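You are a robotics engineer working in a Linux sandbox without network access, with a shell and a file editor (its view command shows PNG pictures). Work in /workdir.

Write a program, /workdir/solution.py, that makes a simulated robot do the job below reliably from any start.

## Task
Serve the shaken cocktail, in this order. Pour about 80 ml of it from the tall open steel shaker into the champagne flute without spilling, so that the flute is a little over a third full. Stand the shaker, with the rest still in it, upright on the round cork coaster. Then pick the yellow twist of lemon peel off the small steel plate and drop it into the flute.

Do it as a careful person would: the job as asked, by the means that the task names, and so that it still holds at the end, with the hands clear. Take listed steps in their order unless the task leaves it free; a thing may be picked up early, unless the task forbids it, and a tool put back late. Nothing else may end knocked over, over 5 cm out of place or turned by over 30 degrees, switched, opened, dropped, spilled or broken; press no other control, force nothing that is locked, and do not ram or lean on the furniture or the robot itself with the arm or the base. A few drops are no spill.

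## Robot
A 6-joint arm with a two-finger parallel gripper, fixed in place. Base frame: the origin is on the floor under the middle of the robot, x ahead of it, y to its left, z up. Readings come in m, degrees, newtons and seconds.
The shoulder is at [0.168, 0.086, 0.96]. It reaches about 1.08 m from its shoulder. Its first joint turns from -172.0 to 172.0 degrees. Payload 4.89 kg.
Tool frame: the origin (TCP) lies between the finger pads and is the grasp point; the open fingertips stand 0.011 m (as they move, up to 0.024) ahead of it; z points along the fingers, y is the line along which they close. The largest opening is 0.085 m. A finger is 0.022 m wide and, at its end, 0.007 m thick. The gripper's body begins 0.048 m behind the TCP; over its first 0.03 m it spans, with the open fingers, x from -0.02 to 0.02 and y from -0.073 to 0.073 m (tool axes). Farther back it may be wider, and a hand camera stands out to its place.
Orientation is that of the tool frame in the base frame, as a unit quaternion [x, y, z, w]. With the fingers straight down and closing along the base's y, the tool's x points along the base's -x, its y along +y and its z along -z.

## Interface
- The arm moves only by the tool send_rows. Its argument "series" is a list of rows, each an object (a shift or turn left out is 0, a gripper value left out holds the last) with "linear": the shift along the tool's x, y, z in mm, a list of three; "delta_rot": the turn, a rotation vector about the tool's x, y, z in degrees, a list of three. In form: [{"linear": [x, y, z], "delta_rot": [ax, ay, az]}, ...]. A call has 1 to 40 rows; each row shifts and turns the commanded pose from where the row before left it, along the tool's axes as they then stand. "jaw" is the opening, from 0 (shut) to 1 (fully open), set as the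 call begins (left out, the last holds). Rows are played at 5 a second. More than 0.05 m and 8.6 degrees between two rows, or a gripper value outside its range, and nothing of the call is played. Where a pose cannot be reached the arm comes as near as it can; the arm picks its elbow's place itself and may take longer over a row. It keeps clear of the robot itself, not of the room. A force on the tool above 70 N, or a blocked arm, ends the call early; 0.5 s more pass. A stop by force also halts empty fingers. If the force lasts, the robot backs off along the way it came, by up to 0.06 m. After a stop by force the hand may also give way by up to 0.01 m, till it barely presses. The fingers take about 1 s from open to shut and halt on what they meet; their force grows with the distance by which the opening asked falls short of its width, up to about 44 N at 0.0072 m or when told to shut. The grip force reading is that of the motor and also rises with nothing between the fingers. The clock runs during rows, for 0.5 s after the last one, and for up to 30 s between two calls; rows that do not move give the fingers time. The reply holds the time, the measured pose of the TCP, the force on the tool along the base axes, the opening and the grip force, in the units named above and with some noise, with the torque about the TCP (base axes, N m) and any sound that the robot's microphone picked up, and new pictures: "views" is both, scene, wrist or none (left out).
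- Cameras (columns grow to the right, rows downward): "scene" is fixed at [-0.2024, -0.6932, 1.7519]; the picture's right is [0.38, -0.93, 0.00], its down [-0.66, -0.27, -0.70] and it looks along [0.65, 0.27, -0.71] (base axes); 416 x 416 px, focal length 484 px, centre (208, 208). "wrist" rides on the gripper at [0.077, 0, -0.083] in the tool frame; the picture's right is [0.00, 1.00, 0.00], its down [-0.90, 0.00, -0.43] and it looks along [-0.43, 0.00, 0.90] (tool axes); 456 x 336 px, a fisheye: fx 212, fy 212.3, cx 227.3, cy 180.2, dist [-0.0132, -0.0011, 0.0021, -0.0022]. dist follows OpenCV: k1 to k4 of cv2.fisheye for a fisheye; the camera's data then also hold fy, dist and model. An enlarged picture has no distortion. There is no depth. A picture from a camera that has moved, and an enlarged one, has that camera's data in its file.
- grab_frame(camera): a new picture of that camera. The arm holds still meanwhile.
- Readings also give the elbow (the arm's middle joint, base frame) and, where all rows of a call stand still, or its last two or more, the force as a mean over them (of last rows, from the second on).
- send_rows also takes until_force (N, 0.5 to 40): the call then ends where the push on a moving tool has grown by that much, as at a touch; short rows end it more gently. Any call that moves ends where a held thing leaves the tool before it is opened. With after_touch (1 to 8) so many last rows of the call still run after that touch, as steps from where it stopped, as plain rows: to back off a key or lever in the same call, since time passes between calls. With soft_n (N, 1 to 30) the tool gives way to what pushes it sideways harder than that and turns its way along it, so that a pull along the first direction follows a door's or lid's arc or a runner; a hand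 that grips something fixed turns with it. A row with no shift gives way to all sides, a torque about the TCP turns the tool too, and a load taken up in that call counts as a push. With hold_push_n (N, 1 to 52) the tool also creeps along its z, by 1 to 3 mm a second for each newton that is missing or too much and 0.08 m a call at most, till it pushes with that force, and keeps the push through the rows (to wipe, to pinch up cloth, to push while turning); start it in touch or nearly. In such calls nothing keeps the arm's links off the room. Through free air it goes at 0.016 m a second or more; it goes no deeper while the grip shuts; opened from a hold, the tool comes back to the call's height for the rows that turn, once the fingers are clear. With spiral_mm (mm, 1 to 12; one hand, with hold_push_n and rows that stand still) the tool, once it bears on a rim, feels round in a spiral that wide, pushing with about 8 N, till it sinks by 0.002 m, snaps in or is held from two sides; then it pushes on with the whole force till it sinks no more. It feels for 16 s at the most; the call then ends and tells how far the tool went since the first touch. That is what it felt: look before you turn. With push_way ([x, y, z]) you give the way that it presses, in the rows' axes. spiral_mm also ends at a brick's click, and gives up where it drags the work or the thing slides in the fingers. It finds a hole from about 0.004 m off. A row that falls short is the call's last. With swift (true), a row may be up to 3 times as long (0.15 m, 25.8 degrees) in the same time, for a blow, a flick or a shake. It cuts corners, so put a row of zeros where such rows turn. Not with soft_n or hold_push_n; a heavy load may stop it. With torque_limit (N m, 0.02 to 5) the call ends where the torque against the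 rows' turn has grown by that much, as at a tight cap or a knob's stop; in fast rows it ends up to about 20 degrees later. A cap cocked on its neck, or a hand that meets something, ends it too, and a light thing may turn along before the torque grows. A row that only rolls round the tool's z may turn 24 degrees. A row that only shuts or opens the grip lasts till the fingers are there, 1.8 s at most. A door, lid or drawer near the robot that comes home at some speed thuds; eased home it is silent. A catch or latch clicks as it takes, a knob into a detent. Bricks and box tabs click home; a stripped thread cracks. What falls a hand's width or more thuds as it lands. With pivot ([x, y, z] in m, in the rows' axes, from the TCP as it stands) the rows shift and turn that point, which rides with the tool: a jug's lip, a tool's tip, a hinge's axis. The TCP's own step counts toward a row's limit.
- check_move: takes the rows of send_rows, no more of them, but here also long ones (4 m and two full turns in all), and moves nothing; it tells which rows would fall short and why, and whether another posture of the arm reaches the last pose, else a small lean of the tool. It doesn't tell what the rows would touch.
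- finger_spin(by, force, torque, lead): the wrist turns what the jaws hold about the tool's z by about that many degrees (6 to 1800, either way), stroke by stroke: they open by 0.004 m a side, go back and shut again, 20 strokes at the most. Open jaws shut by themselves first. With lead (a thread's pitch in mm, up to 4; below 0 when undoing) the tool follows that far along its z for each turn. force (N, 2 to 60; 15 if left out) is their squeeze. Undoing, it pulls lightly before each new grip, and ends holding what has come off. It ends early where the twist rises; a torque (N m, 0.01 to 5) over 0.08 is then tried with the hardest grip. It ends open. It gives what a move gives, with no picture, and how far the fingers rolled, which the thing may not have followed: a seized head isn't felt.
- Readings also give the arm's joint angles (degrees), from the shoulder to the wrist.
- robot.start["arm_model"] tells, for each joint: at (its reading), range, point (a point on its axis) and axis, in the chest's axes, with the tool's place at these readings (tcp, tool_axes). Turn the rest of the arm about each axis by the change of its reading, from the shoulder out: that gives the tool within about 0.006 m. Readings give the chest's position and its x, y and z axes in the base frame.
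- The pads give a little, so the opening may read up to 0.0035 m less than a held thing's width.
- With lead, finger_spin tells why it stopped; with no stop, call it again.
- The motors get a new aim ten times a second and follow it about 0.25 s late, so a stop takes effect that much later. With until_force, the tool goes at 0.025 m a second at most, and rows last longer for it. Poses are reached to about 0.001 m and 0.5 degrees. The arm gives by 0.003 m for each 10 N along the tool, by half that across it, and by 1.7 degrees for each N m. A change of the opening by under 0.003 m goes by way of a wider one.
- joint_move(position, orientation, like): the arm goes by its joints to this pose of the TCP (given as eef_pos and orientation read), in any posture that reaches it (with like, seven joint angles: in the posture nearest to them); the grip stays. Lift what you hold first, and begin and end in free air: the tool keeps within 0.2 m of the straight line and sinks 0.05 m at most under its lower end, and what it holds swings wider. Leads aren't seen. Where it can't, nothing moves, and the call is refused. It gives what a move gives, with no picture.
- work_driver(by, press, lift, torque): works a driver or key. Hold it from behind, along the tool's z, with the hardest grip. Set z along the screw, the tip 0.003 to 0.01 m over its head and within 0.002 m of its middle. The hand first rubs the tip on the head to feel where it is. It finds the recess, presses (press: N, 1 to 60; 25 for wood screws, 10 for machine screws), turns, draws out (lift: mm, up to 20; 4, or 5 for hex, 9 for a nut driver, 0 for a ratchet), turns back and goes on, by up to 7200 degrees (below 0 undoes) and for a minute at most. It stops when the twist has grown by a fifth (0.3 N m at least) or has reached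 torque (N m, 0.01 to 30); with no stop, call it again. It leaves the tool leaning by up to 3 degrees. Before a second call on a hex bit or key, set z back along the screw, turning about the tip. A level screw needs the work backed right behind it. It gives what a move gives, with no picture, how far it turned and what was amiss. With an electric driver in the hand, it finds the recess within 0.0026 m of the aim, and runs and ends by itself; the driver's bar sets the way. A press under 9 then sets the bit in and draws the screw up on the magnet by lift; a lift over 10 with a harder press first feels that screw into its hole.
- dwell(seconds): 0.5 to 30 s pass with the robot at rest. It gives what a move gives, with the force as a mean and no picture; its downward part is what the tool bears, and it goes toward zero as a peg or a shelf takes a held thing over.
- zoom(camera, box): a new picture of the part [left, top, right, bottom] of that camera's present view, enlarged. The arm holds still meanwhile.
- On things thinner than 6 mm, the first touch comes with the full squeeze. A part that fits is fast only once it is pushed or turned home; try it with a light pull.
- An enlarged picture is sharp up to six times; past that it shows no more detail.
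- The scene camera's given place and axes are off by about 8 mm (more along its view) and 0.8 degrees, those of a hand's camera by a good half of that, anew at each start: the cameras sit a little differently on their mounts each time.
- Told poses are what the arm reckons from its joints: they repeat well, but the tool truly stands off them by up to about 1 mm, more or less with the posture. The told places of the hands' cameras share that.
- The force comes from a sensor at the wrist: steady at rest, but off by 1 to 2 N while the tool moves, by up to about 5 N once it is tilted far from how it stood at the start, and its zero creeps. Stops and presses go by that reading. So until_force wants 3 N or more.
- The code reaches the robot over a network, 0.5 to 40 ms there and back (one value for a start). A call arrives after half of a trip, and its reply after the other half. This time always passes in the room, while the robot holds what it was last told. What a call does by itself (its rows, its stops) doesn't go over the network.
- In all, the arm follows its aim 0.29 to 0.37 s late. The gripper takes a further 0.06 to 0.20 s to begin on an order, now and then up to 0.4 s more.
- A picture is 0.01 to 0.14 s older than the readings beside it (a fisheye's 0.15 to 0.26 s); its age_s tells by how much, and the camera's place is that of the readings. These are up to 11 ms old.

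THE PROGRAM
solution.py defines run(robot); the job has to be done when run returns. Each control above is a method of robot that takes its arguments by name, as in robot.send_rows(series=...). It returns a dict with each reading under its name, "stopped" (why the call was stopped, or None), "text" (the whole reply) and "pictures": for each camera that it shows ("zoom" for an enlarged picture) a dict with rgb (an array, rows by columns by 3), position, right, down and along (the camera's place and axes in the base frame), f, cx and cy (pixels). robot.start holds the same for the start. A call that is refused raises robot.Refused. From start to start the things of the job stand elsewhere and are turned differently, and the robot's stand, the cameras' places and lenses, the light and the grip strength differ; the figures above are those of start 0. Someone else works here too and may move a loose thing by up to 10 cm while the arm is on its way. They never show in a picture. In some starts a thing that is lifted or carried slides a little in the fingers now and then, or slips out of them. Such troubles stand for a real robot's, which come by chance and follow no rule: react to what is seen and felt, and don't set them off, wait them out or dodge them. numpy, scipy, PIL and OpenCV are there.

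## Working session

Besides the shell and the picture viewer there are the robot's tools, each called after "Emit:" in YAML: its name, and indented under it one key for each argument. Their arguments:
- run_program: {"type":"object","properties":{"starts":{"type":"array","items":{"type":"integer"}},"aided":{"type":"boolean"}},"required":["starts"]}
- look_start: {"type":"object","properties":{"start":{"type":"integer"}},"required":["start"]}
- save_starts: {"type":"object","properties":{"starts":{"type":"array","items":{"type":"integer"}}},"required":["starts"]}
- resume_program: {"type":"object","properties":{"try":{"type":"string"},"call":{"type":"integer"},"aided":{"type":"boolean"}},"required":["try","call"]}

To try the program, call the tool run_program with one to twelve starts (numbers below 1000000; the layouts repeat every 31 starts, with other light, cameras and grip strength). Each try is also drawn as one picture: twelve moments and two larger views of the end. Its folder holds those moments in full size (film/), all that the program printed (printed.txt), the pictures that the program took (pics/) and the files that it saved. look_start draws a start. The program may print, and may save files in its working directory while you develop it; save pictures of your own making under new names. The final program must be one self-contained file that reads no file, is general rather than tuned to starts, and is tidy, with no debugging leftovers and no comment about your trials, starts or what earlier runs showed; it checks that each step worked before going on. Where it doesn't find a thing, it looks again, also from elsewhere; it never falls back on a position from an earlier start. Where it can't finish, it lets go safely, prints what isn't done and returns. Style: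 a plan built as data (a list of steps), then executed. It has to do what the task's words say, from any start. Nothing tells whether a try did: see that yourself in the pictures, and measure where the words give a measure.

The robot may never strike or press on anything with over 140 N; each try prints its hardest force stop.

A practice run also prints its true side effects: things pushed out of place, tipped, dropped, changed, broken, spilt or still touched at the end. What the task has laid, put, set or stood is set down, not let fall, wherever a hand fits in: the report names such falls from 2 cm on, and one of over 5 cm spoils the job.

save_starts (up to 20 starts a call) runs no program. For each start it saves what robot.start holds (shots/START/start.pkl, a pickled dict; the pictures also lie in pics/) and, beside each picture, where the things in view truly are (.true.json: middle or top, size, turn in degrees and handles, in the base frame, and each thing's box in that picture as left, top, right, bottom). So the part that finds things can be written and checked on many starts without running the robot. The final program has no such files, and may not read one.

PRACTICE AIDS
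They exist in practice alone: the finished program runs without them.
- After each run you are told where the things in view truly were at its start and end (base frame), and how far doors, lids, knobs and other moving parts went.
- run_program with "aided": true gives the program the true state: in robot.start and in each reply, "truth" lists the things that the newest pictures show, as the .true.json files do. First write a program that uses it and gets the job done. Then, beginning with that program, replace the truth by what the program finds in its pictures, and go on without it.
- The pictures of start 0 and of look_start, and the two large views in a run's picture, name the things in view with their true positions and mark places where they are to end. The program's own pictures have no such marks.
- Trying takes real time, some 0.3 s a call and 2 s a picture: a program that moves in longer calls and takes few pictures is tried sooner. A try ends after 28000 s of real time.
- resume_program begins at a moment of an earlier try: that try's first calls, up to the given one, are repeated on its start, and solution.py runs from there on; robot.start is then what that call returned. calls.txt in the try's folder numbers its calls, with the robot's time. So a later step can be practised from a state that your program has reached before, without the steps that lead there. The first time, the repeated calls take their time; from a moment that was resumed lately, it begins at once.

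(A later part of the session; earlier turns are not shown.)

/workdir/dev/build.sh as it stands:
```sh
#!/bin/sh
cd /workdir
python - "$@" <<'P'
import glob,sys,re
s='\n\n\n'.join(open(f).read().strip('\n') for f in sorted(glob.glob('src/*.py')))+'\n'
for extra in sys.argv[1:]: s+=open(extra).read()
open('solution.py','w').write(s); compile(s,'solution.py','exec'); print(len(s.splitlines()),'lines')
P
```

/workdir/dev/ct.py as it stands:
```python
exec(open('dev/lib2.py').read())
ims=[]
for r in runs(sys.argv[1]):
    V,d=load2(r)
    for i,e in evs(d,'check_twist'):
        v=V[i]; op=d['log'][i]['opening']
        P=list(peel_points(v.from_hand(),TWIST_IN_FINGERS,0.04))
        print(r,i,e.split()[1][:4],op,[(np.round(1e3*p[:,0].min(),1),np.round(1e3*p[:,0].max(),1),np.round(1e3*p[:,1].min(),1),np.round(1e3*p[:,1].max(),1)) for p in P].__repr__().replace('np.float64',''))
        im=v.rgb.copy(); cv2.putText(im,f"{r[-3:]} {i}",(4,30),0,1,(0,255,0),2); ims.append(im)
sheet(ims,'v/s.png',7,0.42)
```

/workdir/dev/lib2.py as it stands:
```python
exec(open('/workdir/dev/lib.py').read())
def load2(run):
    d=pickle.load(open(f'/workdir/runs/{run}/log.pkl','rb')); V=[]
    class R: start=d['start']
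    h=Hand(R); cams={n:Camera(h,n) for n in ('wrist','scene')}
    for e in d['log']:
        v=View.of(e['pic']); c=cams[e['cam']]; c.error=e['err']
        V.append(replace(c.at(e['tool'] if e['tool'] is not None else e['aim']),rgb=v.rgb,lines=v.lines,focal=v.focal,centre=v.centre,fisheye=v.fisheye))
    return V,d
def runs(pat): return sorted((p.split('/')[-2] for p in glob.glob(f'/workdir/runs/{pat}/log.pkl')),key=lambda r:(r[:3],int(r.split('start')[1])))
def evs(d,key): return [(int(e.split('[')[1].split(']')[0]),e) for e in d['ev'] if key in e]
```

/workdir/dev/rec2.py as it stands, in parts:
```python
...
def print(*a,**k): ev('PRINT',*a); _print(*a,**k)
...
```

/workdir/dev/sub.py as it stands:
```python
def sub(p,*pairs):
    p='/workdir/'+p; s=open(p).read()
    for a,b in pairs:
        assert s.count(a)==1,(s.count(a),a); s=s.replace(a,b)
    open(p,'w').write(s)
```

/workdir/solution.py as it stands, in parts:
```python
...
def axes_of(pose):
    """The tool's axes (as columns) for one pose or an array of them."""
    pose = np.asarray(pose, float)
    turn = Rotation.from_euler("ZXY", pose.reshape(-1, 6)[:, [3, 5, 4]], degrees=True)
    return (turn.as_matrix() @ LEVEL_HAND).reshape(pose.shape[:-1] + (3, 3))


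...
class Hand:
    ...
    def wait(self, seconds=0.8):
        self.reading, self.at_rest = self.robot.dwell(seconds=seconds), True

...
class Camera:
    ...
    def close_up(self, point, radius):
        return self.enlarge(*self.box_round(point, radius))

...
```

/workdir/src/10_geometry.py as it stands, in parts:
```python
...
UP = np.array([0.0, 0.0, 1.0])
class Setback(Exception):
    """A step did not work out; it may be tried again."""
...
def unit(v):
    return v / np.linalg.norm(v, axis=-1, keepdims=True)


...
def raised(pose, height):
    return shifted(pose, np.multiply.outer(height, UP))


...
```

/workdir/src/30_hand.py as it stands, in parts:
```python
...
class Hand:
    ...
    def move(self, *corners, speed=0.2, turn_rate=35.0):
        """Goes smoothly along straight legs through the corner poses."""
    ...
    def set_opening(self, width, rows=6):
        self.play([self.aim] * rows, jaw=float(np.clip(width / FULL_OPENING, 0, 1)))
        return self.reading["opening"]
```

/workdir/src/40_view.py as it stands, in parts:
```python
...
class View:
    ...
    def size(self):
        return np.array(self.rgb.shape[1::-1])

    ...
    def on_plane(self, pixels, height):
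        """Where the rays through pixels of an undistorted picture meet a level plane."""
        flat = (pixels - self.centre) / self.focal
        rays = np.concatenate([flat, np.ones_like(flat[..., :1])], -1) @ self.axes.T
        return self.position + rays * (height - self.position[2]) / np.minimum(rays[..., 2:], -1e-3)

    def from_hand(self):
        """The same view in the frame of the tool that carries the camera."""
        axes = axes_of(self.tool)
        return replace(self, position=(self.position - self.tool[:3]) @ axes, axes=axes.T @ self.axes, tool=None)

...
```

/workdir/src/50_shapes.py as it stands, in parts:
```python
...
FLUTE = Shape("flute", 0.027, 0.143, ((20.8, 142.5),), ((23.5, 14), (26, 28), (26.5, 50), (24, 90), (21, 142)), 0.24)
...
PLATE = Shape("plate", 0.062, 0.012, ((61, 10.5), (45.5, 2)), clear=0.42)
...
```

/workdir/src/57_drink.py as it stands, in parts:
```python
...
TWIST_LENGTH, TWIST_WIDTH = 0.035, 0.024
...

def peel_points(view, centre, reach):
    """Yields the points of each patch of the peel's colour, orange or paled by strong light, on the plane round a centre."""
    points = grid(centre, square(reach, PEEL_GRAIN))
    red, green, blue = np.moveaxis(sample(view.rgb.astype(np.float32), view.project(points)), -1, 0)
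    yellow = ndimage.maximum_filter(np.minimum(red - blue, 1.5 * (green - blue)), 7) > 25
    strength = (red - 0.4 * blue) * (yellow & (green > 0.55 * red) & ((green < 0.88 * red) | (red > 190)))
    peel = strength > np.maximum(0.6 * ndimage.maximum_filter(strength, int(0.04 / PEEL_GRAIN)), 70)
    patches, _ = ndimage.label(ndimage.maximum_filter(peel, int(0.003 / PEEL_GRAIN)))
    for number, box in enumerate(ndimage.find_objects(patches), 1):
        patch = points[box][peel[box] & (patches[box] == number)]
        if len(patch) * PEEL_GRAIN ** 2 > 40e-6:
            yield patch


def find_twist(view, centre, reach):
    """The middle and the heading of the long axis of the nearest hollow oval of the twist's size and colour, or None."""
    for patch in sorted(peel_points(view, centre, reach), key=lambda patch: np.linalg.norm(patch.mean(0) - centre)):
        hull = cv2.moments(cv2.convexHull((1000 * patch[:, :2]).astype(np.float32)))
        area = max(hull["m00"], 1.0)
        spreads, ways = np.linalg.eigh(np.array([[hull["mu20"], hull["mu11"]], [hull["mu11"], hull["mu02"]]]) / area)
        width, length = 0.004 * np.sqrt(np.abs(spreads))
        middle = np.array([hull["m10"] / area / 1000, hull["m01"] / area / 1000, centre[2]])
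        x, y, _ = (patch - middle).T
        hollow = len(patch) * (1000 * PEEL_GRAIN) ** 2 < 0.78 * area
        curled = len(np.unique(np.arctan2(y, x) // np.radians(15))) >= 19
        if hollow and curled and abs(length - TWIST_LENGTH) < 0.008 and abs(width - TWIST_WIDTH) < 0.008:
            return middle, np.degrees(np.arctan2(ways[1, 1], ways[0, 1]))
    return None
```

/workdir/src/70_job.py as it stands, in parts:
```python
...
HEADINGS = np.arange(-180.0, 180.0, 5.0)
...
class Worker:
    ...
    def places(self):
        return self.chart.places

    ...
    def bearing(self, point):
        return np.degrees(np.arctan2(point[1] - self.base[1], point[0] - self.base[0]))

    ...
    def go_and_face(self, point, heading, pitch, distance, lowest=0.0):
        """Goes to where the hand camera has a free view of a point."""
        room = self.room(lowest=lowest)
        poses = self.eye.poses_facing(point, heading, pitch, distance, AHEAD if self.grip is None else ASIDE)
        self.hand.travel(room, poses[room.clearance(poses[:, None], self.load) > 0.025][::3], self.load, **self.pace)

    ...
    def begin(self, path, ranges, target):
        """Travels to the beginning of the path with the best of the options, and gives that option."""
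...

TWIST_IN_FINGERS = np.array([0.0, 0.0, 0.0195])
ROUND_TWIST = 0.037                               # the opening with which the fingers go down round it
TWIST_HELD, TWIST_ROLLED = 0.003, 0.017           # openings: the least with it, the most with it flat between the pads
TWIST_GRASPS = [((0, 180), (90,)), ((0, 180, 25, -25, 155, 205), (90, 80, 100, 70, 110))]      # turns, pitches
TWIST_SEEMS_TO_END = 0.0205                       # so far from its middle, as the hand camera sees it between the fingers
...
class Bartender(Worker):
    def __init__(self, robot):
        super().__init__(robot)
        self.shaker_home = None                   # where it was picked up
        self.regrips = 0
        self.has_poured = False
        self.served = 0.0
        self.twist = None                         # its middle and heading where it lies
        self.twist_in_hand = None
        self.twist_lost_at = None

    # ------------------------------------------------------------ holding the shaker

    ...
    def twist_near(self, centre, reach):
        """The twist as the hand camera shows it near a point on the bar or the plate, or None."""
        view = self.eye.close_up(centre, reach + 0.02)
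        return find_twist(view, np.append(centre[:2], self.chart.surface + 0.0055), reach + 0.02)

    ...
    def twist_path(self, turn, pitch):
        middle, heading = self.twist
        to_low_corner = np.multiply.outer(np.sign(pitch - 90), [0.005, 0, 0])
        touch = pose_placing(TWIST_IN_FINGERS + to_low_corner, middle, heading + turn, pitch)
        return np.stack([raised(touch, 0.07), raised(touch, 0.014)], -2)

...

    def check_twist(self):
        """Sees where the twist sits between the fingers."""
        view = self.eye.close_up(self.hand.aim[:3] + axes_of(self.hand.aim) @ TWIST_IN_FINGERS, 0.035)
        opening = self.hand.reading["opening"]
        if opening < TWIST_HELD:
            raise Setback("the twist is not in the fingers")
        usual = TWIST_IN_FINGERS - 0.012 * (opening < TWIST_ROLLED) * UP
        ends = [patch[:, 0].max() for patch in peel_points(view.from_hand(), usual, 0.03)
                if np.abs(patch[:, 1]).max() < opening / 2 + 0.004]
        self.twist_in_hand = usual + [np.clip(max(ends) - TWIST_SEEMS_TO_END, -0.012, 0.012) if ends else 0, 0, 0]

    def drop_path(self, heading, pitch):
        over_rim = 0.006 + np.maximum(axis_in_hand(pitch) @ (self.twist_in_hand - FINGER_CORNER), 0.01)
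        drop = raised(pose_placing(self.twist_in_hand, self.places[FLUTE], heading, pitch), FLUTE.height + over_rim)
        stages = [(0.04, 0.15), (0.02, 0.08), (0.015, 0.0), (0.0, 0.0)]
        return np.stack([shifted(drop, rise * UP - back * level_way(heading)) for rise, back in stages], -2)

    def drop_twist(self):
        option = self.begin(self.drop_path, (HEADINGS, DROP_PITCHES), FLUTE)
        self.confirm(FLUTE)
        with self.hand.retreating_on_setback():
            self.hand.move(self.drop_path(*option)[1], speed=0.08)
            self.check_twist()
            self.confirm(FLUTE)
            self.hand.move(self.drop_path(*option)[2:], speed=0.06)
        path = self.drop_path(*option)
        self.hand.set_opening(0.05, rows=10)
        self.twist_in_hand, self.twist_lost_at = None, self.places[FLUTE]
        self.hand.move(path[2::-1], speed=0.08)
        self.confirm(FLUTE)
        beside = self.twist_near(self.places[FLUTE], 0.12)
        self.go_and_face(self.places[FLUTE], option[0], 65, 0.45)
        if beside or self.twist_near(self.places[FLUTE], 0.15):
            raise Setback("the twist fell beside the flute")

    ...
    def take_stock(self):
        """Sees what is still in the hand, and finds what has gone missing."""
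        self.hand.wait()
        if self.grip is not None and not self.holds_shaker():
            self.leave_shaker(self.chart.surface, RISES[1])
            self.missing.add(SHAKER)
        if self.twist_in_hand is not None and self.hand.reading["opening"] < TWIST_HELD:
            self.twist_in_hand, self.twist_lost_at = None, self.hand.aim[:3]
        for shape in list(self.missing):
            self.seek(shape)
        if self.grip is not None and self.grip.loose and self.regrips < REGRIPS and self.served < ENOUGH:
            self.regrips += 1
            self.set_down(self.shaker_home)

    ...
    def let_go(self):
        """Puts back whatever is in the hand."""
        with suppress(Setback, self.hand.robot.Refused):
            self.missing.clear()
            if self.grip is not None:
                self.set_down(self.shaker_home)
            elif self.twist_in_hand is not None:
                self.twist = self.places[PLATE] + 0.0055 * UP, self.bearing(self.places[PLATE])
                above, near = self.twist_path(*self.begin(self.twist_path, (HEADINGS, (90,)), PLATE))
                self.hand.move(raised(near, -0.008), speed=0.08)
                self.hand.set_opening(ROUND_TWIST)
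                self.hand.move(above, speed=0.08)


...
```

View /workdir/v/s.png

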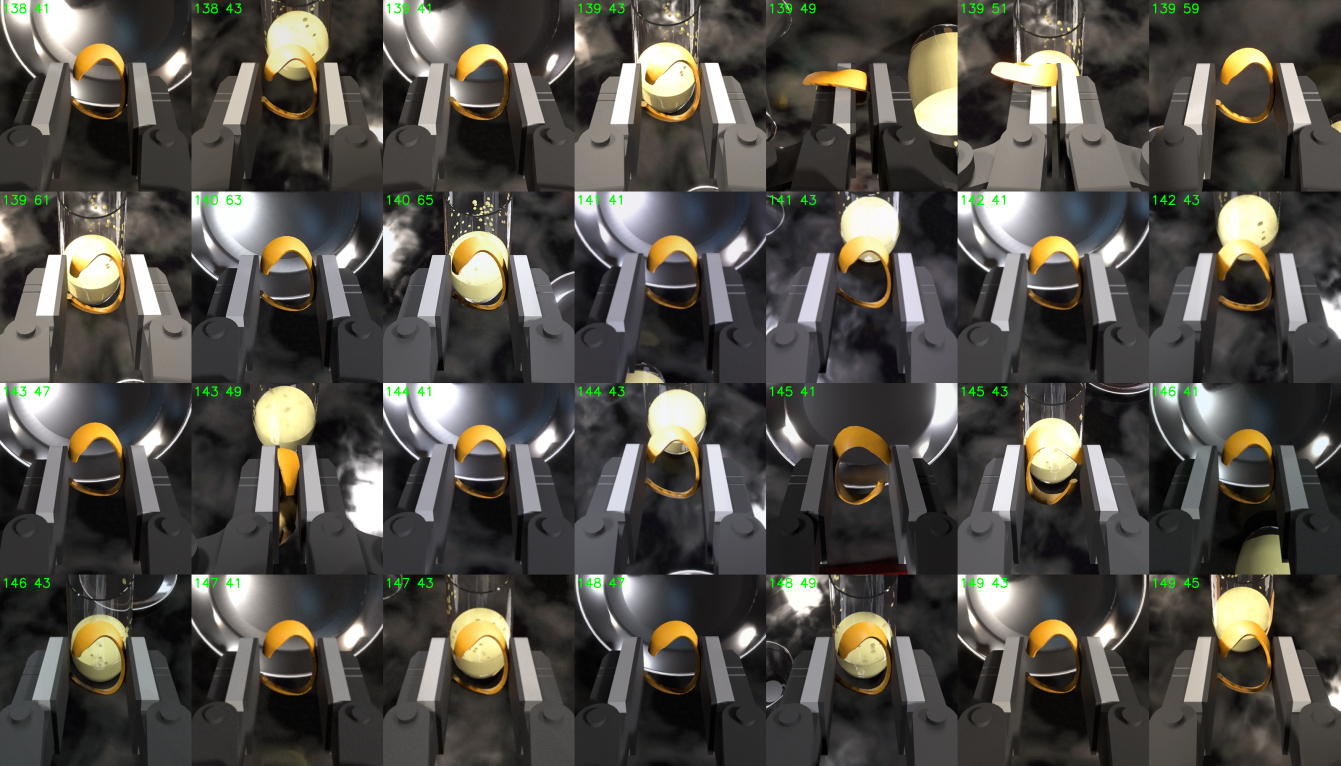

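```bash
cd /workdir; cp -r src old/src_1935; cat > /tmp/e1.py <<'E'
exec(open('dev/sub.py').read())
sub('src/57_drink.py',
('''def peel_points(view, centre, reach):
    """Yields the points of each patch of the peel's colour, orange or paled by strong light, on the plane round a centre."""
''','''def peel_points(view, centre, reach, paled=True):
    """Yields the points of each orange patch on the plane round a centre; if `paled`, also where strong light pales it."""
'''),
('((green < 0.88 * red) | (red > 190)))','((green < 0.88 * red) | (paled & (red > 190))))'),
('''def find_twist(view, centre, reach):
    """The middle and the heading of the long axis of the nearest hollow oval of the twist's size and colour, or None."""
''','''def behind_flute(view, point, foot):
    """Whether a point is seen through the flute, where the drink and its drops can pass for the peel."""
    axis = foot + np.linspace(0.03, FLUTE.height, 12)[:, None] * UP
    return np.linalg.norm(np.cross(unit(point - view.position), axis - view.position), axis=1).min() < FLUTE.radius


def find_twist(view, centre, reach, flute):
    """The middle and the heading of the long axis of the nearest hollow oval of the twist's size and colour, or None."""
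'''),
('''        if hollow and curled and abs(length - TWIST_LENGTH) < 0.008 and abs(width - TWIST_WIDTH) < 0.008:
''','''        sized = abs(length - TWIST_LENGTH) < 0.008 and abs(width - TWIST_WIDTH) < 0.008
        if hollow and curled and sized and not behind_flute(view, middle, flute):
'''))
sub('src/70_job.py',
('self.chart.surface + 0.0055), reach + 0.02)','self.chart.surface + TWIST_LIES_AT), reach + 0.02, self.places[FLUTE])'),
('''TWIST_IN_FINGERS = np.array''','''TWIST_LIES_AT = 0.0055                            # over the bar
TWIST_IN_FINGERS = np.array'''),
('''        self.twist_lost_at = None

''','''        self.twist_hooked = False                 # round a finger, so that it would not drop
        self.twist_lost_at = None

'''),
('''        usual = TWIST_IN_FINGERS - 0.012 * (opening < TWIST_ROLLED) * UP
        ends = [patch[:, 0].max() for patch in peel_points(view.from_hand(), usual, 0.03)
                if np.abs(patch[:, 1]).max() < opening / 2 + 0.004]
        self.twist_in_hand = usual + [np.clip(max(ends) - TWIST_SEEMS_TO_END, -0.012, 0.012) if ends else 0, 0, 0]
''','''        usual = TWIST_IN_FINGERS - 0.012 * (opening < TWIST_ROLLED) * UP
        peel = [patch for patch in peel_points(view.from_hand(), usual, 0.03, paled=False) if np.abs(patch[:, 1]).min() < opening / 2]
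        ends = [patch[:, 0].max() for patch in peel if np.abs(patch[:, 1]).max() < opening / 2 + 0.008]
        self.twist_hooked = opening < TWIST_ROLLED and len(ends) < len(peel)
        if self.twist_hooked:
            raise Setback("the twist hangs round a finger")
        self.twist_in_hand = usual + [np.clip(max(ends) - TWIST_SEEMS_TO_END, -0.008, 0.008) if ends else 0, 0, 0]

    def put_back_twist(self):
        self.twist = self.places[PLATE] + TWIST_LIES_AT * UP, self.bearing(self.places[PLATE])
        above, near = self.twist_path(*self.begin(self.twist_path, (HEADINGS, (90,)), PLATE))
        self.hand.move(raised(near, -0.008), speed=0.08)
        self.hand.set_opening(ROUND_TWIST)
        self.twist_in_hand, self.twist_hooked, self.twist_lost_at = None, False, self.hand.aim[:3]
        self.hand.move(above, speed=0.08)
'''),
('''                self.twist = self.places[PLATE] + 0.0055 * UP, self.bearing(self.places[PLATE])
                above, near = self.twist_path(*self.begin(self.twist_path, (HEADINGS, (90,)), PLATE))
                self.hand.move(raised(near, -0.008), speed=0.08)
                self.hand.set_opening(ROUND_TWIST)
                self.hand.move(above, speed=0.08)
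''','''                self.put_back_twist()
'''),
('''        if self.twist_in_hand is not None and self.hand.reading["opening"] < TWIST_HELD:
''','''        if self.twist_hooked:
            self.put_back_twist()
        if self.twist_in_hand is not None and self.hand.reading["opening"] < TWIST_HELD:
'''),
('self.go_and_face(self.places[FLUTE], option[0], 65, 0.45)','self.go_and_face(self.places[FLUTE], option[0] + 40, 65, 0.45)'))
E
python /tmp/e1.py; sed -i 's/peel_points(v.from_hand(),TWIST_IN_FINGERS,0.04)/peel_points(v.from_hand(),TWIST_IN_FINGERS-0.012*(op<0.017)*UP,0.03,False)/' dev/ct.py; OMP_NUM_THREADS=1 python dev/ct.py '029_*'
cat > dev/ft.py <<'E'
exec(open('dev/lib2.py').read())
for r in sum((runs(p) for p in sys.argv[1:]),[]):
    V,d=load2(r); print(r,end=' ')
    for i,e in evs(d,'find_twist'):
        v=V[i]; c=v.on_plane((v.size-1)/2,d['surface']+0.0055); reach=min(np.linalg.norm(c-v.position)*v.size[0]/2/v.focal[0],0.22)
        x=find_twist(v,c,reach,d['places']['flute']); o='none' not in e
        print(f"{i}{e.split()[1][0]}:"+('-' if x is None else '+')+('' if o==(x is not None) else '!'),end=' ')
    print()
E
OMP_NUM_THREADS=1 python dev/ft.py '029_*' '020_*'
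```

```text
029_start138 41 pick 0.0239 [((4.5), (20.0), (-8.0), (9.5))]
029_start138 43 drop 0.0239 [((-1.0), (17.5), (2.0), (10.0))]
029_start139 41 pick 0.0245 [((4.5), (19.5), (-8.0), (10.5))]
029_start139 43 drop 0.0241 [((-15.0), (13.0), (-11.5), (11.5))]
029_start139 49 drop 0.0061 [((9.0), (16.5), (-20.0), (1.0))]
029_start139 51 drop 0.0032 []
029_start139 59 drop 0.0245 [((-16.0), (-4.5), (-11.5), (9.0))]
029_start139 61 drop 0.0241 [((-15.5), (12.0), (-11.0), (11.0))]
029_start140 63 pick 0.0236 [((3.5), (20.0), (-9.0), (8.5))]
029_start140 65 drop 0.0236 [((2.5), (19.0), (-9.5), (9.0))]
029_start141 41 pick 0.0239 [((3.0), (19.5), (-8.0), (9.0))]
029_start141 43 drop 0.0239 [((-15.0), (18.0), (-9.0), (10.0))]
029_start142 41 pick 0.0239 [((2.5), (19.5), (-8.5), (9.0))]
029_start142 43 drop 0.0236 [((0.0), (17.5), (-1.5), (9.0))]
029_start143 47 pick 0.0237 [((5.0), (22.0), (-9.5), (9.5))]
029_start143 49 drop 0.008 [((0.0), (19.0), (-3.5), (3.5))]
029_start144 41 pick 0.0236 [((4.0), (20.0), (-8.5), (9.0))]
029_start144 43 drop 0.024 [((-4.5), (18.0), (1.5), (10.0))]
029_start145 41 pick 0.024 [((-17.0), (-5.5), (-9.0), (8.0)), ((7.0), (20.0), (-10.5), (7.0))]
029_start145 43 drop 0.024 [((-10.5), (17.5), (-11.0), (-5.0))]
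029_start146 41 pick 0.024 [((3.0), (18.5), (-7.5), (9.5))]
029_start146 43 drop 0.024 [((4.0), (18.5), (-8.5), (9.5))]
029_start147 41 pick 0.0239 [((3.5), (19.5), (-8.0), (9.5))]
029_start147 43 drop 0.0239 [((3.5), (19.5), (-9.5), (9.5))]
029_start148 47 pick 0.024 [((4.0), (19.0), (-7.0), (9.5))]
029_start148 49 drop 0.024 [((3.0), (18.5), (-8.0), (9.0))]
029_start149 43 pick 0.0236 [((3.0), (19.0), (-8.5), (9.0))]
029_start149 45 drop 0.0236 [((-1.0), (29.0), (0.5), (10.0))]
029_start138 39p:+ 40p:+ 46d:- 47d:- 
029_start139 39p:+ 40p:+ 46d:- 47d:+ 48d:+ 54d:-! 56d:- 57d:+ 58d:+ 64d:- 65d:- 
029_start140 61p:+ 62p:+ 68d:- 69d:-! 71d:- 72d:- 73d:- 74d:-! 76d:- 77d:- 78d:- 79d:-! 81d:- 82d:- 83d:- 84d:-! 86d:- 87d:- 88d:- 89d:-! 
029_start141 39p:+ 40p:+ 46d:- 47d:- 
029_start142 39p:+ 40p:+ 46d:- 47d:- 
029_start143 45p:+ 46p:+ 52d:- 53d:- 
029_start144 39p:+ 40p:+ 46d:- 47d:- 
029_start145 39p:+ 40p:+ 46d:- 47d:- 
029_start146 39p:+ 40p:+ 46d:- 47d:- 
029_start147 39p:+ 40p:+ 46d:- 47d:- 
029_start148 45p:+ 46p:+ 52d:- 53d:- 
029_start149 41p:+ 42p:+ 48d:- 49d:- 
020_start125 39p:+ 40p:+ 46d:- 47d:- 
020_start126 43p:+ 44p:+ 47d:- 48d:+ 50d:- 51d:+ 53d:- 54d:+ 56d:- 57d:+! 58d:+! 59d:+ 
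020_start128 75p:+ 76p:+ 79d:- 80d:- 81d:- 82d:- 83d:- 85d:- 86d:- 87d:- 88d:+! 89d:- 91d:- 92d:- 93d:- 94d:- 95d:- 97d:- 98d:- 99d:- 100d:+! 101d:- 
020_start129 39p:+ 40p:+ 46d:- 47d:- 
020_start130 48p:+ 49p:+ 52d:- 53d:+ 55d:- 56d:+ 58d:- 59d:+ 61d:- 62d:+ 
020_start131 54p:+ 55p:+ 61d:- 62d:- 
020_start132 39p:+ 40p:+ 43d:- 44d:+! 45d:+! 46d:- 47d:+! 49d:- 50d:+! 51d:+! 52d:+! 53d:+! 55d:- 56d:+! 57d:+! 58d:- 59d:+! 61d:- 62d:+! 63d:+! 64d:- 65d:+! 
020_start133 41p:+ 42p:+ 44p:+ 45p:+ 47p:+ 48p:+ 50p:+ 51p:+ 53p:+ 54p:+ 
020_start134 41p:+ 42p:+ 48d:- 49d:- 
020_start135 39p:+ 40p:+ 42p:+! 43p:- 44p:- 45p:- 46p:- 48p:+! 49p:- 50p:- 51p:- 52p:- 54p:+! 55p:+! 56p:- 57p:- 58p:- 60p:+! 61p:- 62p:- 63p:- 64p:+! 
020_start136 41p:+ 42p:+ 48d:- 49d:- 
020_start137 53p:+ 54p:+ 57d:- 58d:+! 59d:+! 60d:+! 61d:+! 63d:- 64d:+! 65d:+! 66d:+! 67d:+! 69d:- 70d:+! 71d:+! 72d:+! 73d:+! 75d:- 76d:+! 77d:+! 78d:- 79d:+! 
```

```bash
cd /workdir; cat > /tmp/e2.py <<'E'
exec(open('dev/sub.py').read())
s=open('src/70_job.py').read()
a=s.index('    def check_twist(self):'); b=s.index('    def put_back_twist(self):')
s=s[:a]+'''    def check_twist(self):
        """Feels whether the fingers still hold the twist across its width, and if not, sees how it sits between them."""
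        self.hand.wait()
        opening = self.hand.reading["opening"]
        if opening < TWIST_HELD:
            raise Setback("the twist is not in the fingers")
        if opening > TWIST_ROLLED:
            return
        view = self.eye.close_up(self.hand.aim[:3] + axes_of(self.hand.aim) @ TWIST_IN_FINGERS, 0.035).from_hand()
        peel = [patch for patch in peel_points(view, TWIST_FLAT_IN_FINGERS, 0.03, paled=False)
                if np.abs(patch[:, 1]).min() < opening / 2]
        self.twist_hooked = any(np.abs(patch[:, 1]).max() > opening / 2 + 0.008 for patch in peel)
        if self.twist_hooked:
            raise Setback("the twist hangs round a finger")
        end = max((patch[:, 0].max() for patch in peel), default=TWIST_SEEMS_TO_END)
        self.twist_in_hand = TWIST_FLAT_IN_FINGERS + [np.clip(end - TWIST_SEEMS_TO_END, -0.008, 0.008), 0, 0]

'''+s[b:]
open('src/70_job.py','w').write(s)
sub('src/70_job.py',('''TWIST_IN_FINGERS = np.array([0.0, 0.0, 0.0195])
''','''TWIST_IN_FINGERS = np.array([0.0, 0.0, 0.0195])
TWIST_FLAT_IN_FINGERS = np.array([0.0, 0.0, 0.0075])
'''))
E
python /tmp/e2.py; dev/build.sh dev/rec2.py; wc -l solution.py
```

```text
1441 lines
1441 solution.py
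```

Emit:
run_program:
  starts: [139,150,151,152,153,154,155,156,157,158,159,160]

```text
start 139: the program ran to its end; ended at 270 s after 158 calls; force stops 0; side effects: none; picture: runs/030_start139/film.png
truly, at the start (base frame, m): cocktail shaker middle [0.199, -0.525, 1.008], turned 0.0 degrees; champagne flute middle [0.23, -0.659, 0.991], turned -158.0 degrees; coaster middle [0.488, -0.563, 0.923], turned 20.0 degrees; lemon twist middle [0.468, -0.709, 0.927], turned 0.0 degrees
truly, at the end (base frame, m): cocktail shaker middle [0.487, -0.562, 1.014], turned 46.0 degrees; champagne flute middle [0.23, -0.659, 0.991], turned -158.0 degrees; coaster middle [0.488, -0.563, 0.923], turned 20.0 degrees; jigger middle [0.281, -0.545, 0.958], turned 0.0 degrees; Ivystill gin bottle middle [0.074, -0.478, 1.036], turned 6.0 degrees; garnish plate middle [0.47, -0.71, 0.926], turned 0.0 degrees
Could not stand the shaker on the coaster: the coaster is not where it was
Served 78 ml with the twist; the shaker stands on the coaster.
0 0 0 57 78 u34>47/h114 u54>52/h116

start 150: the program ran to its end; ended at 384 s after 213 calls; force stops 0; side effects: shaker is still touched; picture: runs/030_start150/film.png
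truly, at the start (base frame, m): cocktail shaker middle [0.114, -0.574, 1.008], turned -125.0 degrees; champagne flute middle [0.43, -0.461, 0.991], turned -68.0 degrees; coaster middle [0.547, -0.346, 0.923], turned 86.0 degrees; lemon twist middle [0.518, -0.609, 0.927], turned 0.0 degrees; Ivystill gin bottle middle [0.124, -0.378, 1.036], turned 6.0 degrees; sugar syrup bottle middle [-0.159, -0.572, 0.985], turned -75.0 degrees; shaker cap middle [-0.11, -0.378, 0.988], turned 0.0 degrees; ice cube middle [-0.242, -0.508, 0.99], turned -2.0 degrees; strainer lid middle [-0.11, -0.378, 0.958], turned 0.0 degrees; lemon juice bottle middle [-0.252, -0.608, 0.985], turned -5.0 degrees; ice cube middle [-0.246, -0.49, 0.966], turned 0.0 degrees; gallery tray middle [-0.212, -0.548, 0.963], turned 0.0 degrees; ice cube middle [-0.284, -0.505, 0.989], turned 3.0 degrees; ice cube middle [-0.263, -0.521, 0.965], turned -1.0 degrees; ice cup middle [-0.262, -0.5, 0.964], turned 0.0 degrees
truly, at the end (base frame, m): cocktail shaker middle [0.55, -0.348, 1.014], turned -54.0 degrees; champagne flute middle [0.43, -0.461, 0.991], turned -68.0 degrees; coaster middle [0.547, -0.347, 0.923], turned 86.0 degrees; jigger middle [0.331, -0.445, 0.958], turned 0.0 degrees; ice cube middle [0.714, -0.379, 1.007], turned 154.0 degrees; ice cube middle [0.716, -0.424, 1.007], turned -151.0 degrees; ice cube middle [0.757, -0.352, 1.007], turned 92.0 degrees; ice cube middle [0.76, -0.4, 1.007], turned 30.0 degrees; ice pail middle [0.76, -0.4, 0.97], turned 0.0 degrees; garnish plate middle [0.52, -0.616, 0.926], turned 0.0 degrees; ice cube middle [0.79, -0.368, 0.984], turned 14.0 degrees; Ivystill gin bottle middle [0.124, -0.378, 1.036], turned 6.0 degrees; ice cube middle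 [0.807, -0.39, 0.984], turned 13.0 degrees; ice cube middle [0.8, -0.42, 0.984], turned -61.0 degrees; ice tongs middle [0.68, -0.588, 0.935], turned 88.0 degrees
truly, parts that move: grenadine pump slides from 0 (shut) to 13 (open) mm: -0 at the start, -0 to -0 on the way, -0 at the end
Could not drop the twist into the flute: the twist fell beside the flute
Could not drop the twist into the flute: the twist is not where it was
Could not drop the twist into the flute: the twist is not where it was
Could not drop the twist into the flute: the twist is not where it was
Could not drop the twist into the flute: the twist is not where it was
Not done: drop the twist into the flute
u32>40/h113 0 0 26 65 75 76 u42>40/h109

start 151: the program ran to its end; ended at 261 s after 143 calls; force stops 0; side effects: none; picture: runs/030_start151/film.png
truly, at the start (base frame, m): cocktail shaker middle [0.022, -0.526, 1.008], turned 3.0 degrees; champagne flute middle [0.183, -0.552, 0.991], turned 129.0 degrees; coaster middle [0.476, -0.377, 0.923], turned -170.0 degrees; lemon twist middle [0.468, -0.609, 0.927], turned 0.0 degrees; Ivystill gin bottle middle [0.074, -0.378, 1.036], turned 6.0 degrees; sugar syrup bottle middle [-0.209, -0.572, 0.985], turned -75.0 degrees; shaker cap middle [-0.16, -0.378, 0.988], turned 0.0 degrees; strainer lid middle [-0.16, -0.378, 0.958], turned 0.0 degrees; ice cube middle [-0.292, -0.508, 0.99], turned -2.0 degrees; gallery tray middle [-0.262, -0.548, 0.963], turned 0.0 degrees; ice cube middle [-0.296, -0.49, 0.966], turned 0.0 degrees; lemon juice bottle middle [-0.302, -0.608, 0.985], turned -5.0 degrees; ice cube middle [-0.313, -0.521, 0.965], turned -1.0 degrees; ice cube middle [-0.334, -0.505, 0.989],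 turned 3.0 degrees; ice cup middle [-0.312, -0.5, 0.964], turned 0.0 degrees; jigger middle [0.281, -0.445, 0.958], turned 0.0 degrees
truly, at the end (base frame, m): cocktail shaker middle [0.475, -0.38, 1.014], turned 88.0 degrees; champagne flute middle [0.183, -0.552, 0.991], turned 129.0 degrees; coaster middle [0.476, -0.377, 0.923], turned -171.0 degrees; jigger middle [0.281, -0.445, 0.958], turned 0.0 degrees; Ivystill gin bottle middle [0.074, -0.378, 1.036], turned 6.0 degrees; garnish plate middle [0.47, -0.607, 0.926], turned 0.0 degrees; ice cube middle [0.666, -0.424, 1.007], turned -151.0 degrees
truly, parts that move: glasswasher start button slides from 0 (shut) to 2 (open) mm: -0 at the start, -0 to -0 on the way, -0 at the end
Served 79 ml with the twist; the shaker stands on the coaster.
0 0 0 26 69 78 u45>52/h115

start 152: the program ran to its end; ended at 255 s after 138 calls; force stops 0; side effects: none; picture: runs/030_start152/film.png
truly, at the start (base frame, m): cocktail shaker middle [0.15, -0.697, 1.008], turned 50.0 degrees; champagne flute middle [0.382, -0.416, 0.991], turned -7.0 degrees; coaster middle [0.542, -0.42, 0.923], turned 144.0 degrees; lemon twist middle [0.518, -0.659, 0.927], turned 0.0 degrees
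truly, at the end (base frame, m): cocktail shaker middle [0.542, -0.421, 1.014], turned 156.0 degrees; champagne flute middle [0.382, -0.416, 0.991], turned -7.0 degrees; coaster middle [0.542, -0.42, 0.923], turned 144.0 degrees; Ivystill gin bottle middle [0.124, -0.428, 1.036], turned 6.0 degrees; jigger middle [0.331, -0.495, 0.958], turned 0.0 degrees; shaker cap middle [-0.11, -0.428, 0.988], turned 0.0 degrees; strainer lid middle [-0.11, -0.428, 0.958], turned 0.0 degrees
truly, parts that move: grenadine pump slides from 0 (shut) to 13 (open) mm: -0 at the start, -0 to -0 on the way, -0 at the end
Served 79 ml with the twist; the shaker stands on the coaster.
0 9 39 78

start 153: the program ran to its end; ended at 252 s after 137 calls; force stops 0; side effects: none; picture: runs/030_start153/film.png
truly, at the start (base frame, m): cocktail shaker middle [0.221, -0.571, 1.008], turned -84.0 degrees; champagne flute middle [0.345, -0.727, 0.991], turned 12.0 degrees; coaster middle [0.506, -0.465, 0.923], turned -99.0 degrees; lemon twist middle [0.568, -0.659, 0.927], turned 0.0 degrees; Ivystill gin bottle middle [0.174, -0.428, 1.036], turned 6.0 degrees; shaker cap middle [-0.06, -0.428, 0.988], turned 0.0 degrees; strainer lid middle [-0.06, -0.428, 0.958], turned 0.0 degrees; sugar syrup bottle middle [-0.109, -0.622, 0.985], turned -75.0 degrees; jigger middle [0.381, -0.495, 0.958], turned 0.0 degrees
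truly, at the end (base frame, m): cocktail shaker middle [0.507, -0.462, 1.014], turned -29.0 degrees; champagne flute middle [0.345, -0.727, 0.991], turned 12.0 degrees; coaster middle [0.506, -0.465, 0.923], turned -99.0 degrees; jigger middle [0.381, -0.495, 0.958], turned 0.0 degrees; garnish plate middle [0.571, -0.655, 0.926], turned 0.0 degrees; Ivystill gin bottle middle [0.174, -0.428, 1.036], turned 6.0 degrees
Served 80 ml with the twist; the shaker stands on the coaster.
u32>36/h113 0 0 47 80

start 154: the program ran to its end; ended at 250 s after 140 calls; force stops 0; side effects: none; picture: runs/030_start154/film.png
truly, at the start (base frame, m): cocktail shaker middle [0.07, -0.619, 1.008], turned -107.0 degrees; champagne flute middle [0.336, -0.725, 0.991], turned 107.0 degrees; coaster middle [0.437, -0.494, 0.923], turned -173.0 degrees; lemon twist middle [0.468, -0.659, 0.927], turned 0.0 degrees; Ivystill gin bottle middle [0.074, -0.428, 1.036], turned 6.0 degrees; jigger middle [0.281, -0.495, 0.958], turned 0.0 degrees
truly, at the end (base frame, m): cocktail shaker middle [0.438, -0.495, 1.014], turned -53.0 degrees; champagne flute middle [0.336, -0.725, 0.991], turned 107.0 degrees; coaster middle [0.437, -0.494, 0.923], turned -173.0 degrees; jigger middle [0.281, -0.495, 0.958], turned 0.0 degrees; garnish plate middle [0.47, -0.658, 0.926], turned 0.0 degrees; ice cube middle [0.666, -0.474, 1.007], turned -151.0 degrees; ice tongs middle [0.63, -0.638, 0.935], turned 88.0 degrees; ice cube middle [0.664, -0.429, 1.007], turned 154.0 degrees; ice cube middle [0.695, -0.492, 0.983], turned -75.0 degrees; ice cube middle [0.71, -0.45, 1.007], turned 30.0 degrees; ice cube middle [0.71, -0.45, 0.984], turned 0.0 degrees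; ice cube middle [0.707, -0.402, 1.007], turned 92.0 degrees; Ivystill gin bottle middle [0.074, -0.428, 1.036], turned 6.0 degrees
Served 84 ml with the twist; the shaker stands on the coaster.
0 7 49 75 83

start 155: the program ran to its end; ended at 268 s after 144 calls; force stops 0; side effects: none; picture: runs/030_start155/film.png
truly, at the start (base frame, m): cocktail shaker middle [0.233, -0.592, 1.008], turned -106.0 degrees; champagne flute middle [0.429, -0.678, 0.991], turned -103.0 degrees; coaster middle [0.531, -0.49, 0.923], turned 66.0 degrees; lemon twist middle [0.568, -0.659, 0.927], turned 0.0 degrees
truly, at the end (base frame, m): cocktail shaker middle [0.531, -0.487, 1.014], turned -49.0 degrees; champagne flute middle [0.429, -0.678, 0.991], turned -103.0 degrees; coaster middle [0.531, -0.49, 0.923], turned 66.0 degrees; jigger middle [0.381, -0.495, 0.958], turned 0.0 degrees; Ivystill gin bottle middle [0.174, -0.428, 1.036], turned 6.0 degrees; garnish plate middle [0.571, -0.655, 0.926], turned 0.0 degrees
Served 76 ml with the twist; the shaker stands on the coaster.
0 0 0 19 63 76 u45>42/h112

start 156: the program ran to its end; ended at 277 s after 150 calls; force stops 0; side effects: none; picture: runs/030_start156/film.png
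truly, at the start (base frame, m): cocktail shaker middle [0.151, -0.561, 1.008], turned -169.0 degrees; champagne flute middle [0.295, -0.56, 0.991], turned -4.0 degrees; coaster middle [0.553, -0.408, 0.923], turned 81.0 degrees; lemon twist middle [0.568, -0.609, 0.927], turned 0.0 degrees
truly, at the end (base frame, m): cocktail shaker middle [0.552, -0.409, 1.014], turned -167.0 degrees; champagne flute middle [0.295, -0.56, 0.991], turned -4.0 degrees; coaster middle [0.553, -0.408, 0.923], turned 81.0 degrees; jigger middle [0.381, -0.445, 0.958], turned 0.0 degrees; Ivystill gin bottle middle [0.174, -0.378, 1.036], turned 6.0 degrees; garnish plate middle [0.57, -0.608, 0.926], turned 0.0 degrees; ice cube middle [0.766, -0.424, 1.007], turned -151.0 degrees
truly, parts that move: grenadine pump slides from 0 (shut) to 13 (open) mm: -0 at the start, -0 to -0 on the way, -0 at the end
Served 83 ml with the twist; the shaker stands on the coaster.
u36>29/h137 0 0 0 23 25 31 82

start 157: the program ran to its end; ended at 258 s after 141 calls; force stops 0; side effects: none; picture: runs/030_start157/film.png
truly, at the start (base frame, m): cocktail shaker middle [0.241, -0.465, 1.008], turned 96.0 degrees; champagne flute middle [0.265, -0.59, 0.991], turned -131.0 degrees; coaster middle [0.428, -0.464, 0.923], turned -6.0 degrees; lemon twist middle [0.518, -0.659, 0.927], turned 0.0 degrees; jigger middle [0.331, -0.495, 0.958], turned 0.0 degrees; Ivystill gin bottle middle [0.124, -0.428, 1.036], turned 6.0 degrees
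truly, at the end (base frame, m): cocktail shaker middle [0.43, -0.465, 1.014], turned -175.0 degrees; champagne flute middle [0.265, -0.59, 0.991], turned -131.0 degrees; coaster middle [0.428, -0.464, 0.923], turned -6.0 degrees; jigger middle [0.331, -0.495, 0.958], turned 0.0 degrees; Ivystill gin bottle middle [0.124, -0.428, 1.036], turned 6.0 degrees; garnish plate middle [0.52, -0.657, 0.926], turned 0.0 degrees; ice cube middle [0.716, -0.474, 1.007], turned -151.0 degrees
Served 81 ml with the twist; the shaker stands on the coaster.
0 10 49 75 81

start 158: the program ran to its end; ended at 277 s after 147 calls; force stops 0; side effects: none; picture: runs/030_start158/film.png
truly, at the start (base frame, m): cocktail shaker middle [0.212, -0.594, 1.008], turned -147.0 degrees; champagne flute middle [0.207, -0.756, 0.991], turned 165.0 degrees; coaster middle [0.497, -0.447, 0.923], turned -45.0 degrees; lemon twist middle [0.518, -0.659, 0.927], turned 0.0 degrees
truly, at the end (base frame, m): cocktail shaker middle [0.497, -0.446, 1.014], turned -35.0 degrees; champagne flute middle [0.207, -0.756, 0.991], turned 165.0 degrees; coaster middle [0.497, -0.447, 0.923], turned -45.0 degrees; jigger middle [0.331, -0.495, 0.958], turned 0.0 degrees; Ivystill gin bottle middle [0.124, -0.428, 1.036], turned 6.0 degrees; garnish plate middle [0.52, -0.664, 0.926], turned 0.0 degrees
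Served 79 ml with the twist; the shaker stands on the coaster.
u32>40/h108 0 0 0 34 71 78 u44>48/h106

start 159: the program ran to its end; ended at 257 s after 138 calls; force stops 0; side effects: none; picture: runs/030_start159/film.png
truly, at the start (base frame, m): cocktail shaker middle [0.388, -0.45, 1.008], turned 179.0 degrees; champagne flute middle [0.257, -0.693, 0.991], turned -99.0 degrees; coaster middle [0.54, -0.543, 0.923], turned -54.0 degrees; lemon twist middle [0.518, -0.709, 0.927], turned 0.0 degrees; shaker cap middle [-0.11, -0.478, 0.988], turned 0.0 degrees; Ivystill gin bottle middle [0.124, -0.478, 1.036], turned 6.0 degrees; strainer lid middle [-0.11, -0.478, 0.958], turned 0.0 degrees; sugar syrup bottle middle [-0.159, -0.672, 0.985], turned -75.0 degrees; ice cube middle [-0.242, -0.608, 0.99], turned -2.0 degrees; foil cork cage middle [-0.409, -0.574, 1.205], turned 0.0 degrees; ice cube middle [-0.246, -0.59, 0.966], turned 0.0 degrees; ice cube middle [-0.284, -0.605, 0.989], turned 3.0 degrees; ice cube middle [-0.263, -0.621, 0.965], turned -1.0 degrees; ice cup middle [-0.262, -0.6, 0.964], turned 0.0 degrees; ice cube middle [-0.278, -0.588, 0.966], turned 0.0 degrees; gallery tray middle [-0.212, -0.648, 0.963], turned 0.0 degrees
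truly, at the end (base frame, m): cocktail shaker middle [0.54, -0.544, 1.014], turned -48.0 degrees; champagne flute middle [0.257, -0.693, 0.991], turned -99.0 degrees; coaster middle [0.54, -0.543, 0.923], turned -54.0 degrees; jigger middle [0.331, -0.545, 0.958], turned 0.0 degrees; Ivystill gin bottle middle [0.124, -0.478, 1.036], turned 6.0 degrees; garnish plate middle [0.52, -0.71, 0.926], turned 0.0 degrees
truly, parts that move: wire loop of the cork cage turns from 0 (shut) to 1080 (open) degrees: 0 at the start, 0 to 0 on the way, 0 at the end
Served 77 ml with the twist; the shaker stands on the coaster.
0 24 68 76

start 160: the program ran to its end; ended at 256 s after 143 calls; force stops 0; side effects: none; picture: runs/030_start160/film.png
truly, at the start (base frame, m): cocktail shaker middle [0.196, -0.61, 1.008], turned 177.0 degrees; champagne flute middle [0.442, -0.349, 0.991], turned 171.0 degrees; coaster middle [0.554, -0.384, 0.923], turned -120.0 degrees; lemon twist middle [0.568, -0.609, 0.927], turned 0.0 degrees; jigger middle [0.381, -0.445, 0.958], turned 0.0 degrees; Ivystill gin bottle middle [0.174, -0.378, 1.036], turned 6.0 degrees
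truly, at the end (base frame, m): cocktail shaker middle [0.556, -0.382, 1.014], turned -149.0 degrees; champagne flute middle [0.442, -0.349, 0.991], turned 171.0 degrees; coaster middle [0.554, -0.384, 0.923], turned -120.0 degrees; Ivystill gin bottle middle [0.174, -0.378, 1.036], turned 6.0 degrees; jigger middle [0.381, -0.445, 0.958], turned 0.0 degrees; shaker cap middle [-0.06, -0.378, 0.988], turned 0.0 degrees
truly, parts that move: grenadine pump slides from 0 (shut) to 13 (open) mm: -0 at the start, -0 to -0 on the way, -0 at the end
Served 80 ml with the twist; the shaker stands on the coaster.
u31>29/h112 u33>44/h110 0 0 23 63 79 u44>52/h111
```

```bash
cd /workdir; grep -E "twist|stand_sh" runs/030_start150/ev.txt | cut -c1-220; grep -E "stand_sh" runs/030_start139/ev.txt | cut -c1-220; tail -5 runs/030_start150/calls.txt | cut -c1-200
```

```text
165.0 stand_shaker [35] seen_in [52.4, -0.3, -34.5] 44.25 d 11.9 0.5054 h 113 pitch 70.162 open 0.074 [0.0, -0.8, -1.6]
165.0 stand_shaker [36] fit coaster [0.5477, -0.3474, 0.9201] [0.6, -0.9] 0.6051
173.3 stand_shaker [36] begin coaster [-135.0, 0.165] 0.0422
174.7 stand_shaker [37] seen_in [54.0, 0.0, -33.2] 42.0 d 11.5 0.5219 h 112 pitch 40.6294 open 0.074 [-1.1, -1.5, -2.6]
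179.8 stand_shaker [38] best_place coaster 1 [0.5477, -0.3474, 0.9201] 0.3339
181.2 stand_shaker [39] seen_in [58.6, 0.0, -31.6] 40.25 d 13.7 0.5192 h 110 pitch 41.6948 open 0.0736 [-0.9, -1.1, -1.9]
189.0 stand_shaker [39] play stopped in row 17: the force on the tool changed by as much as was asked; the commanded pose now lies on the row's line, as far along as the tool got
189.0 stand_shaker [39] touch_down -0.0338 [0.5579, -0.3383, 1.0348]
200.9 stand_shaker [40] fit coaster [0.5471, -0.3462, 0.9201] [-0.6, 1.1] 0.6023
200.9 stand_shaker [41] fit shaker [0.5495, -0.3465, 0.9261] [1.5, 1.4] 0.5006
217.4 pick_up_twist [42] fit plate [0.5199, -0.6104, 0.9201] [0.7, -0.1] 0.7766
217.4 pick_up_twist [43] find_twist [0.5178, -0.6107, 0.9256] 178.2332
221.1 pick_up_twist [43] begin plate [180.0, 90.0] 0.076
222.4 pick_up_twist [44] find_twist [0.5186, -0.6104, 0.9256] 175.3911
228.9 pick_up_twist [44] play stopped in row 18: the force on the tool changed by as much as was asked; the commanded pose now lies on the row's line, as far along as the tool got
228.9 pick_up_twist [44] touch_down -0.0693 [0.5175, -0.6106, 0.9458]
236.9 pick_up_twist [44] check_twist [0.0, 0.0, 0.0195] 0.0239
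242.5 drop_twist [44] begin flute [45.0, 30.0] 0.0633
243.8 drop_twist [45] fit flute [0.4305, -0.4615, 0.9201] [1.0, -0.3] 0.591
247.6 drop_twist [45] check_twist [0.0, 0.0, 0.0195] 0.0239
247.6 drop_twist [46] fit flute [0.4309, -0.4612, 0.9201] [0.3, 0.3] 0.5513
258.7 drop_twist [47] fit flute [0.4301, -0.4616, 0.9201] [-0.7, -0.4] 0.5971
258.7 drop_twist [48] find_twist none
263.0 drop_twist [49] find_twist [0.4739, -0.3248, 0.9256] 131.5471
263.0 drop_twist [49] PRINT Could not drop the twist into the flute: the twist fell beside the flute
272.9 drop_twist [50] fit plate [0.5195, -0.6157, 0.9201] [-0.4, -5.3] 0.7816
272.9 drop_twist [51] find_twist none
277.5 drop_twist [52] find_twist [0.4606, -0.2994, 0.9256] 179.5666
287.7 drop_twist [52] begin plate [0.0, 90.0] 0.0101
289.0 drop_twist [53] find_twist none
289.0 drop_twist [53] PRINT Could not drop the twist into the flute: the twist is not where it was
304.5 drop_twist [54] fit plate [0.5195, -0.6157, 0.9201] [0.0, 0.0] 0.7707
304.5 drop_twist [55] find_twist none
309.1 drop_twist [56] find_twist [0.4625, -0.2992, 0.9256] -177.8151
319.1 drop_twist [56] begin plate [0.0, 90.0] 0.0085
320.4 drop_twist [57] find_twist none
320.4 drop_twist [57] PRINT Could not drop the twist into the flute: the twist is not where it was
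336.0 drop_twist [58] fit plate [0.5196, -0.6158, 0.9201] [0.1, -0.1] 0.775
336.0 drop_twist [59] find_twist none
340.6 drop_twist [60] find_twist [0.4634, -0.2999, 0.9256] 173.6728
350.6 drop_twist [60] begin plate [0.0, 90.0] 0.0074
351.9 drop_twist [61] find_twist none
351.9 drop_twist [61] PRINT Could not drop the twist into the flute: the twist is not where it was
367.2 drop_twist [62] fit plate [0.5198, -0.6157, 0.9201] [0.1, 0.1] 0.7801
367.2 drop_twist [63] find_twist none
372.1 drop_twist [64] find_twist [0.4613, -0.2999, 0.9256] 178.5937
382.4 drop_twist [64] begin plate [0.0, 90.0] 0.0093
383.7 drop_twist [65] find_twist none
383.7 drop_twist [65] PRINT Could not drop the twist into the flute: the twist is not where it was
383.7 drop_twist [65] PRINT Not done: drop the twist into the flute
149.0 stand_shaker [33] seen_in [51.5, 0.3, -34.6] 47.0 d 14.1 0.5571 h 114 pitch 64.6462 open 0.0742 [-1.1, -2.5, -1.4]
149.0 stand_shaker [34] fit coaster [0.4871, -0.5601, 0.92] [-1.3, 2.4] 0.4875
149.0 stand_shaker [34] PRINT Could not stand the shaker on the coaster: the coaster is not where it was
155.8 stand_shaker [42] best_place coaster 2 [0.4884, -0.5625, 0.92] 0.6629
160.5 stand_shaker [43] seen_in [51.4, 0.3, -34.6] 47.0 d 14.0 0.5654 h 114 pitch 76.7829 open 0.0742 [-0.5, -0.9, -1.5]
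160.5 stand_shaker [44] fit coaster [0.4884, -0.5621, 0.92] [0.0, 0.4] 0.6919
168.6 stand_shaker [44] begin coaster [-120.0, 0.165] 0.0416
169.9 stand_shaker [45] seen_in [53.0, -0.3, -33.8] 54.0 d 23.0 0.5959 h 116 pitch 47.0836 open 0.0731 [-0.2, -3.9, -1.0]
176.1 stand_shaker [46] best_place coaster 1 [0.4884, -0.5621, 0.92] 0.5456
177.6 stand_shaker [47] seen_in [55.9, -0.6, -30.6] 52.5 d 25.8 0.5111 h 117 pitch 54.3215 open 0.072 [0.1, -3.2, -1.6]
185.2 stand_shaker [47] play stopped in row 17: the force on the tool changed by as much as was asked; the commanded pose now lies on the row's line, as far along as the tool got
185.2 stand_shaker [47] touch_down -0.0311 [0.4998, -0.5395, 1.0412]
197.5 stand_shaker [48] fit coaster [0.4887, -0.5623, 0.92] [0.3, -0.3] 0.5889
197.5 stand_shaker [49] fit shaker [0.4882, -0.5602, 0.926] [0.4, 1.9] 0.5191
209 381.3 s send_rows
210 382.4 s send_rows
211 383.7 s dwell
212 383.7 s zoom
213 383.8 s zoom
```

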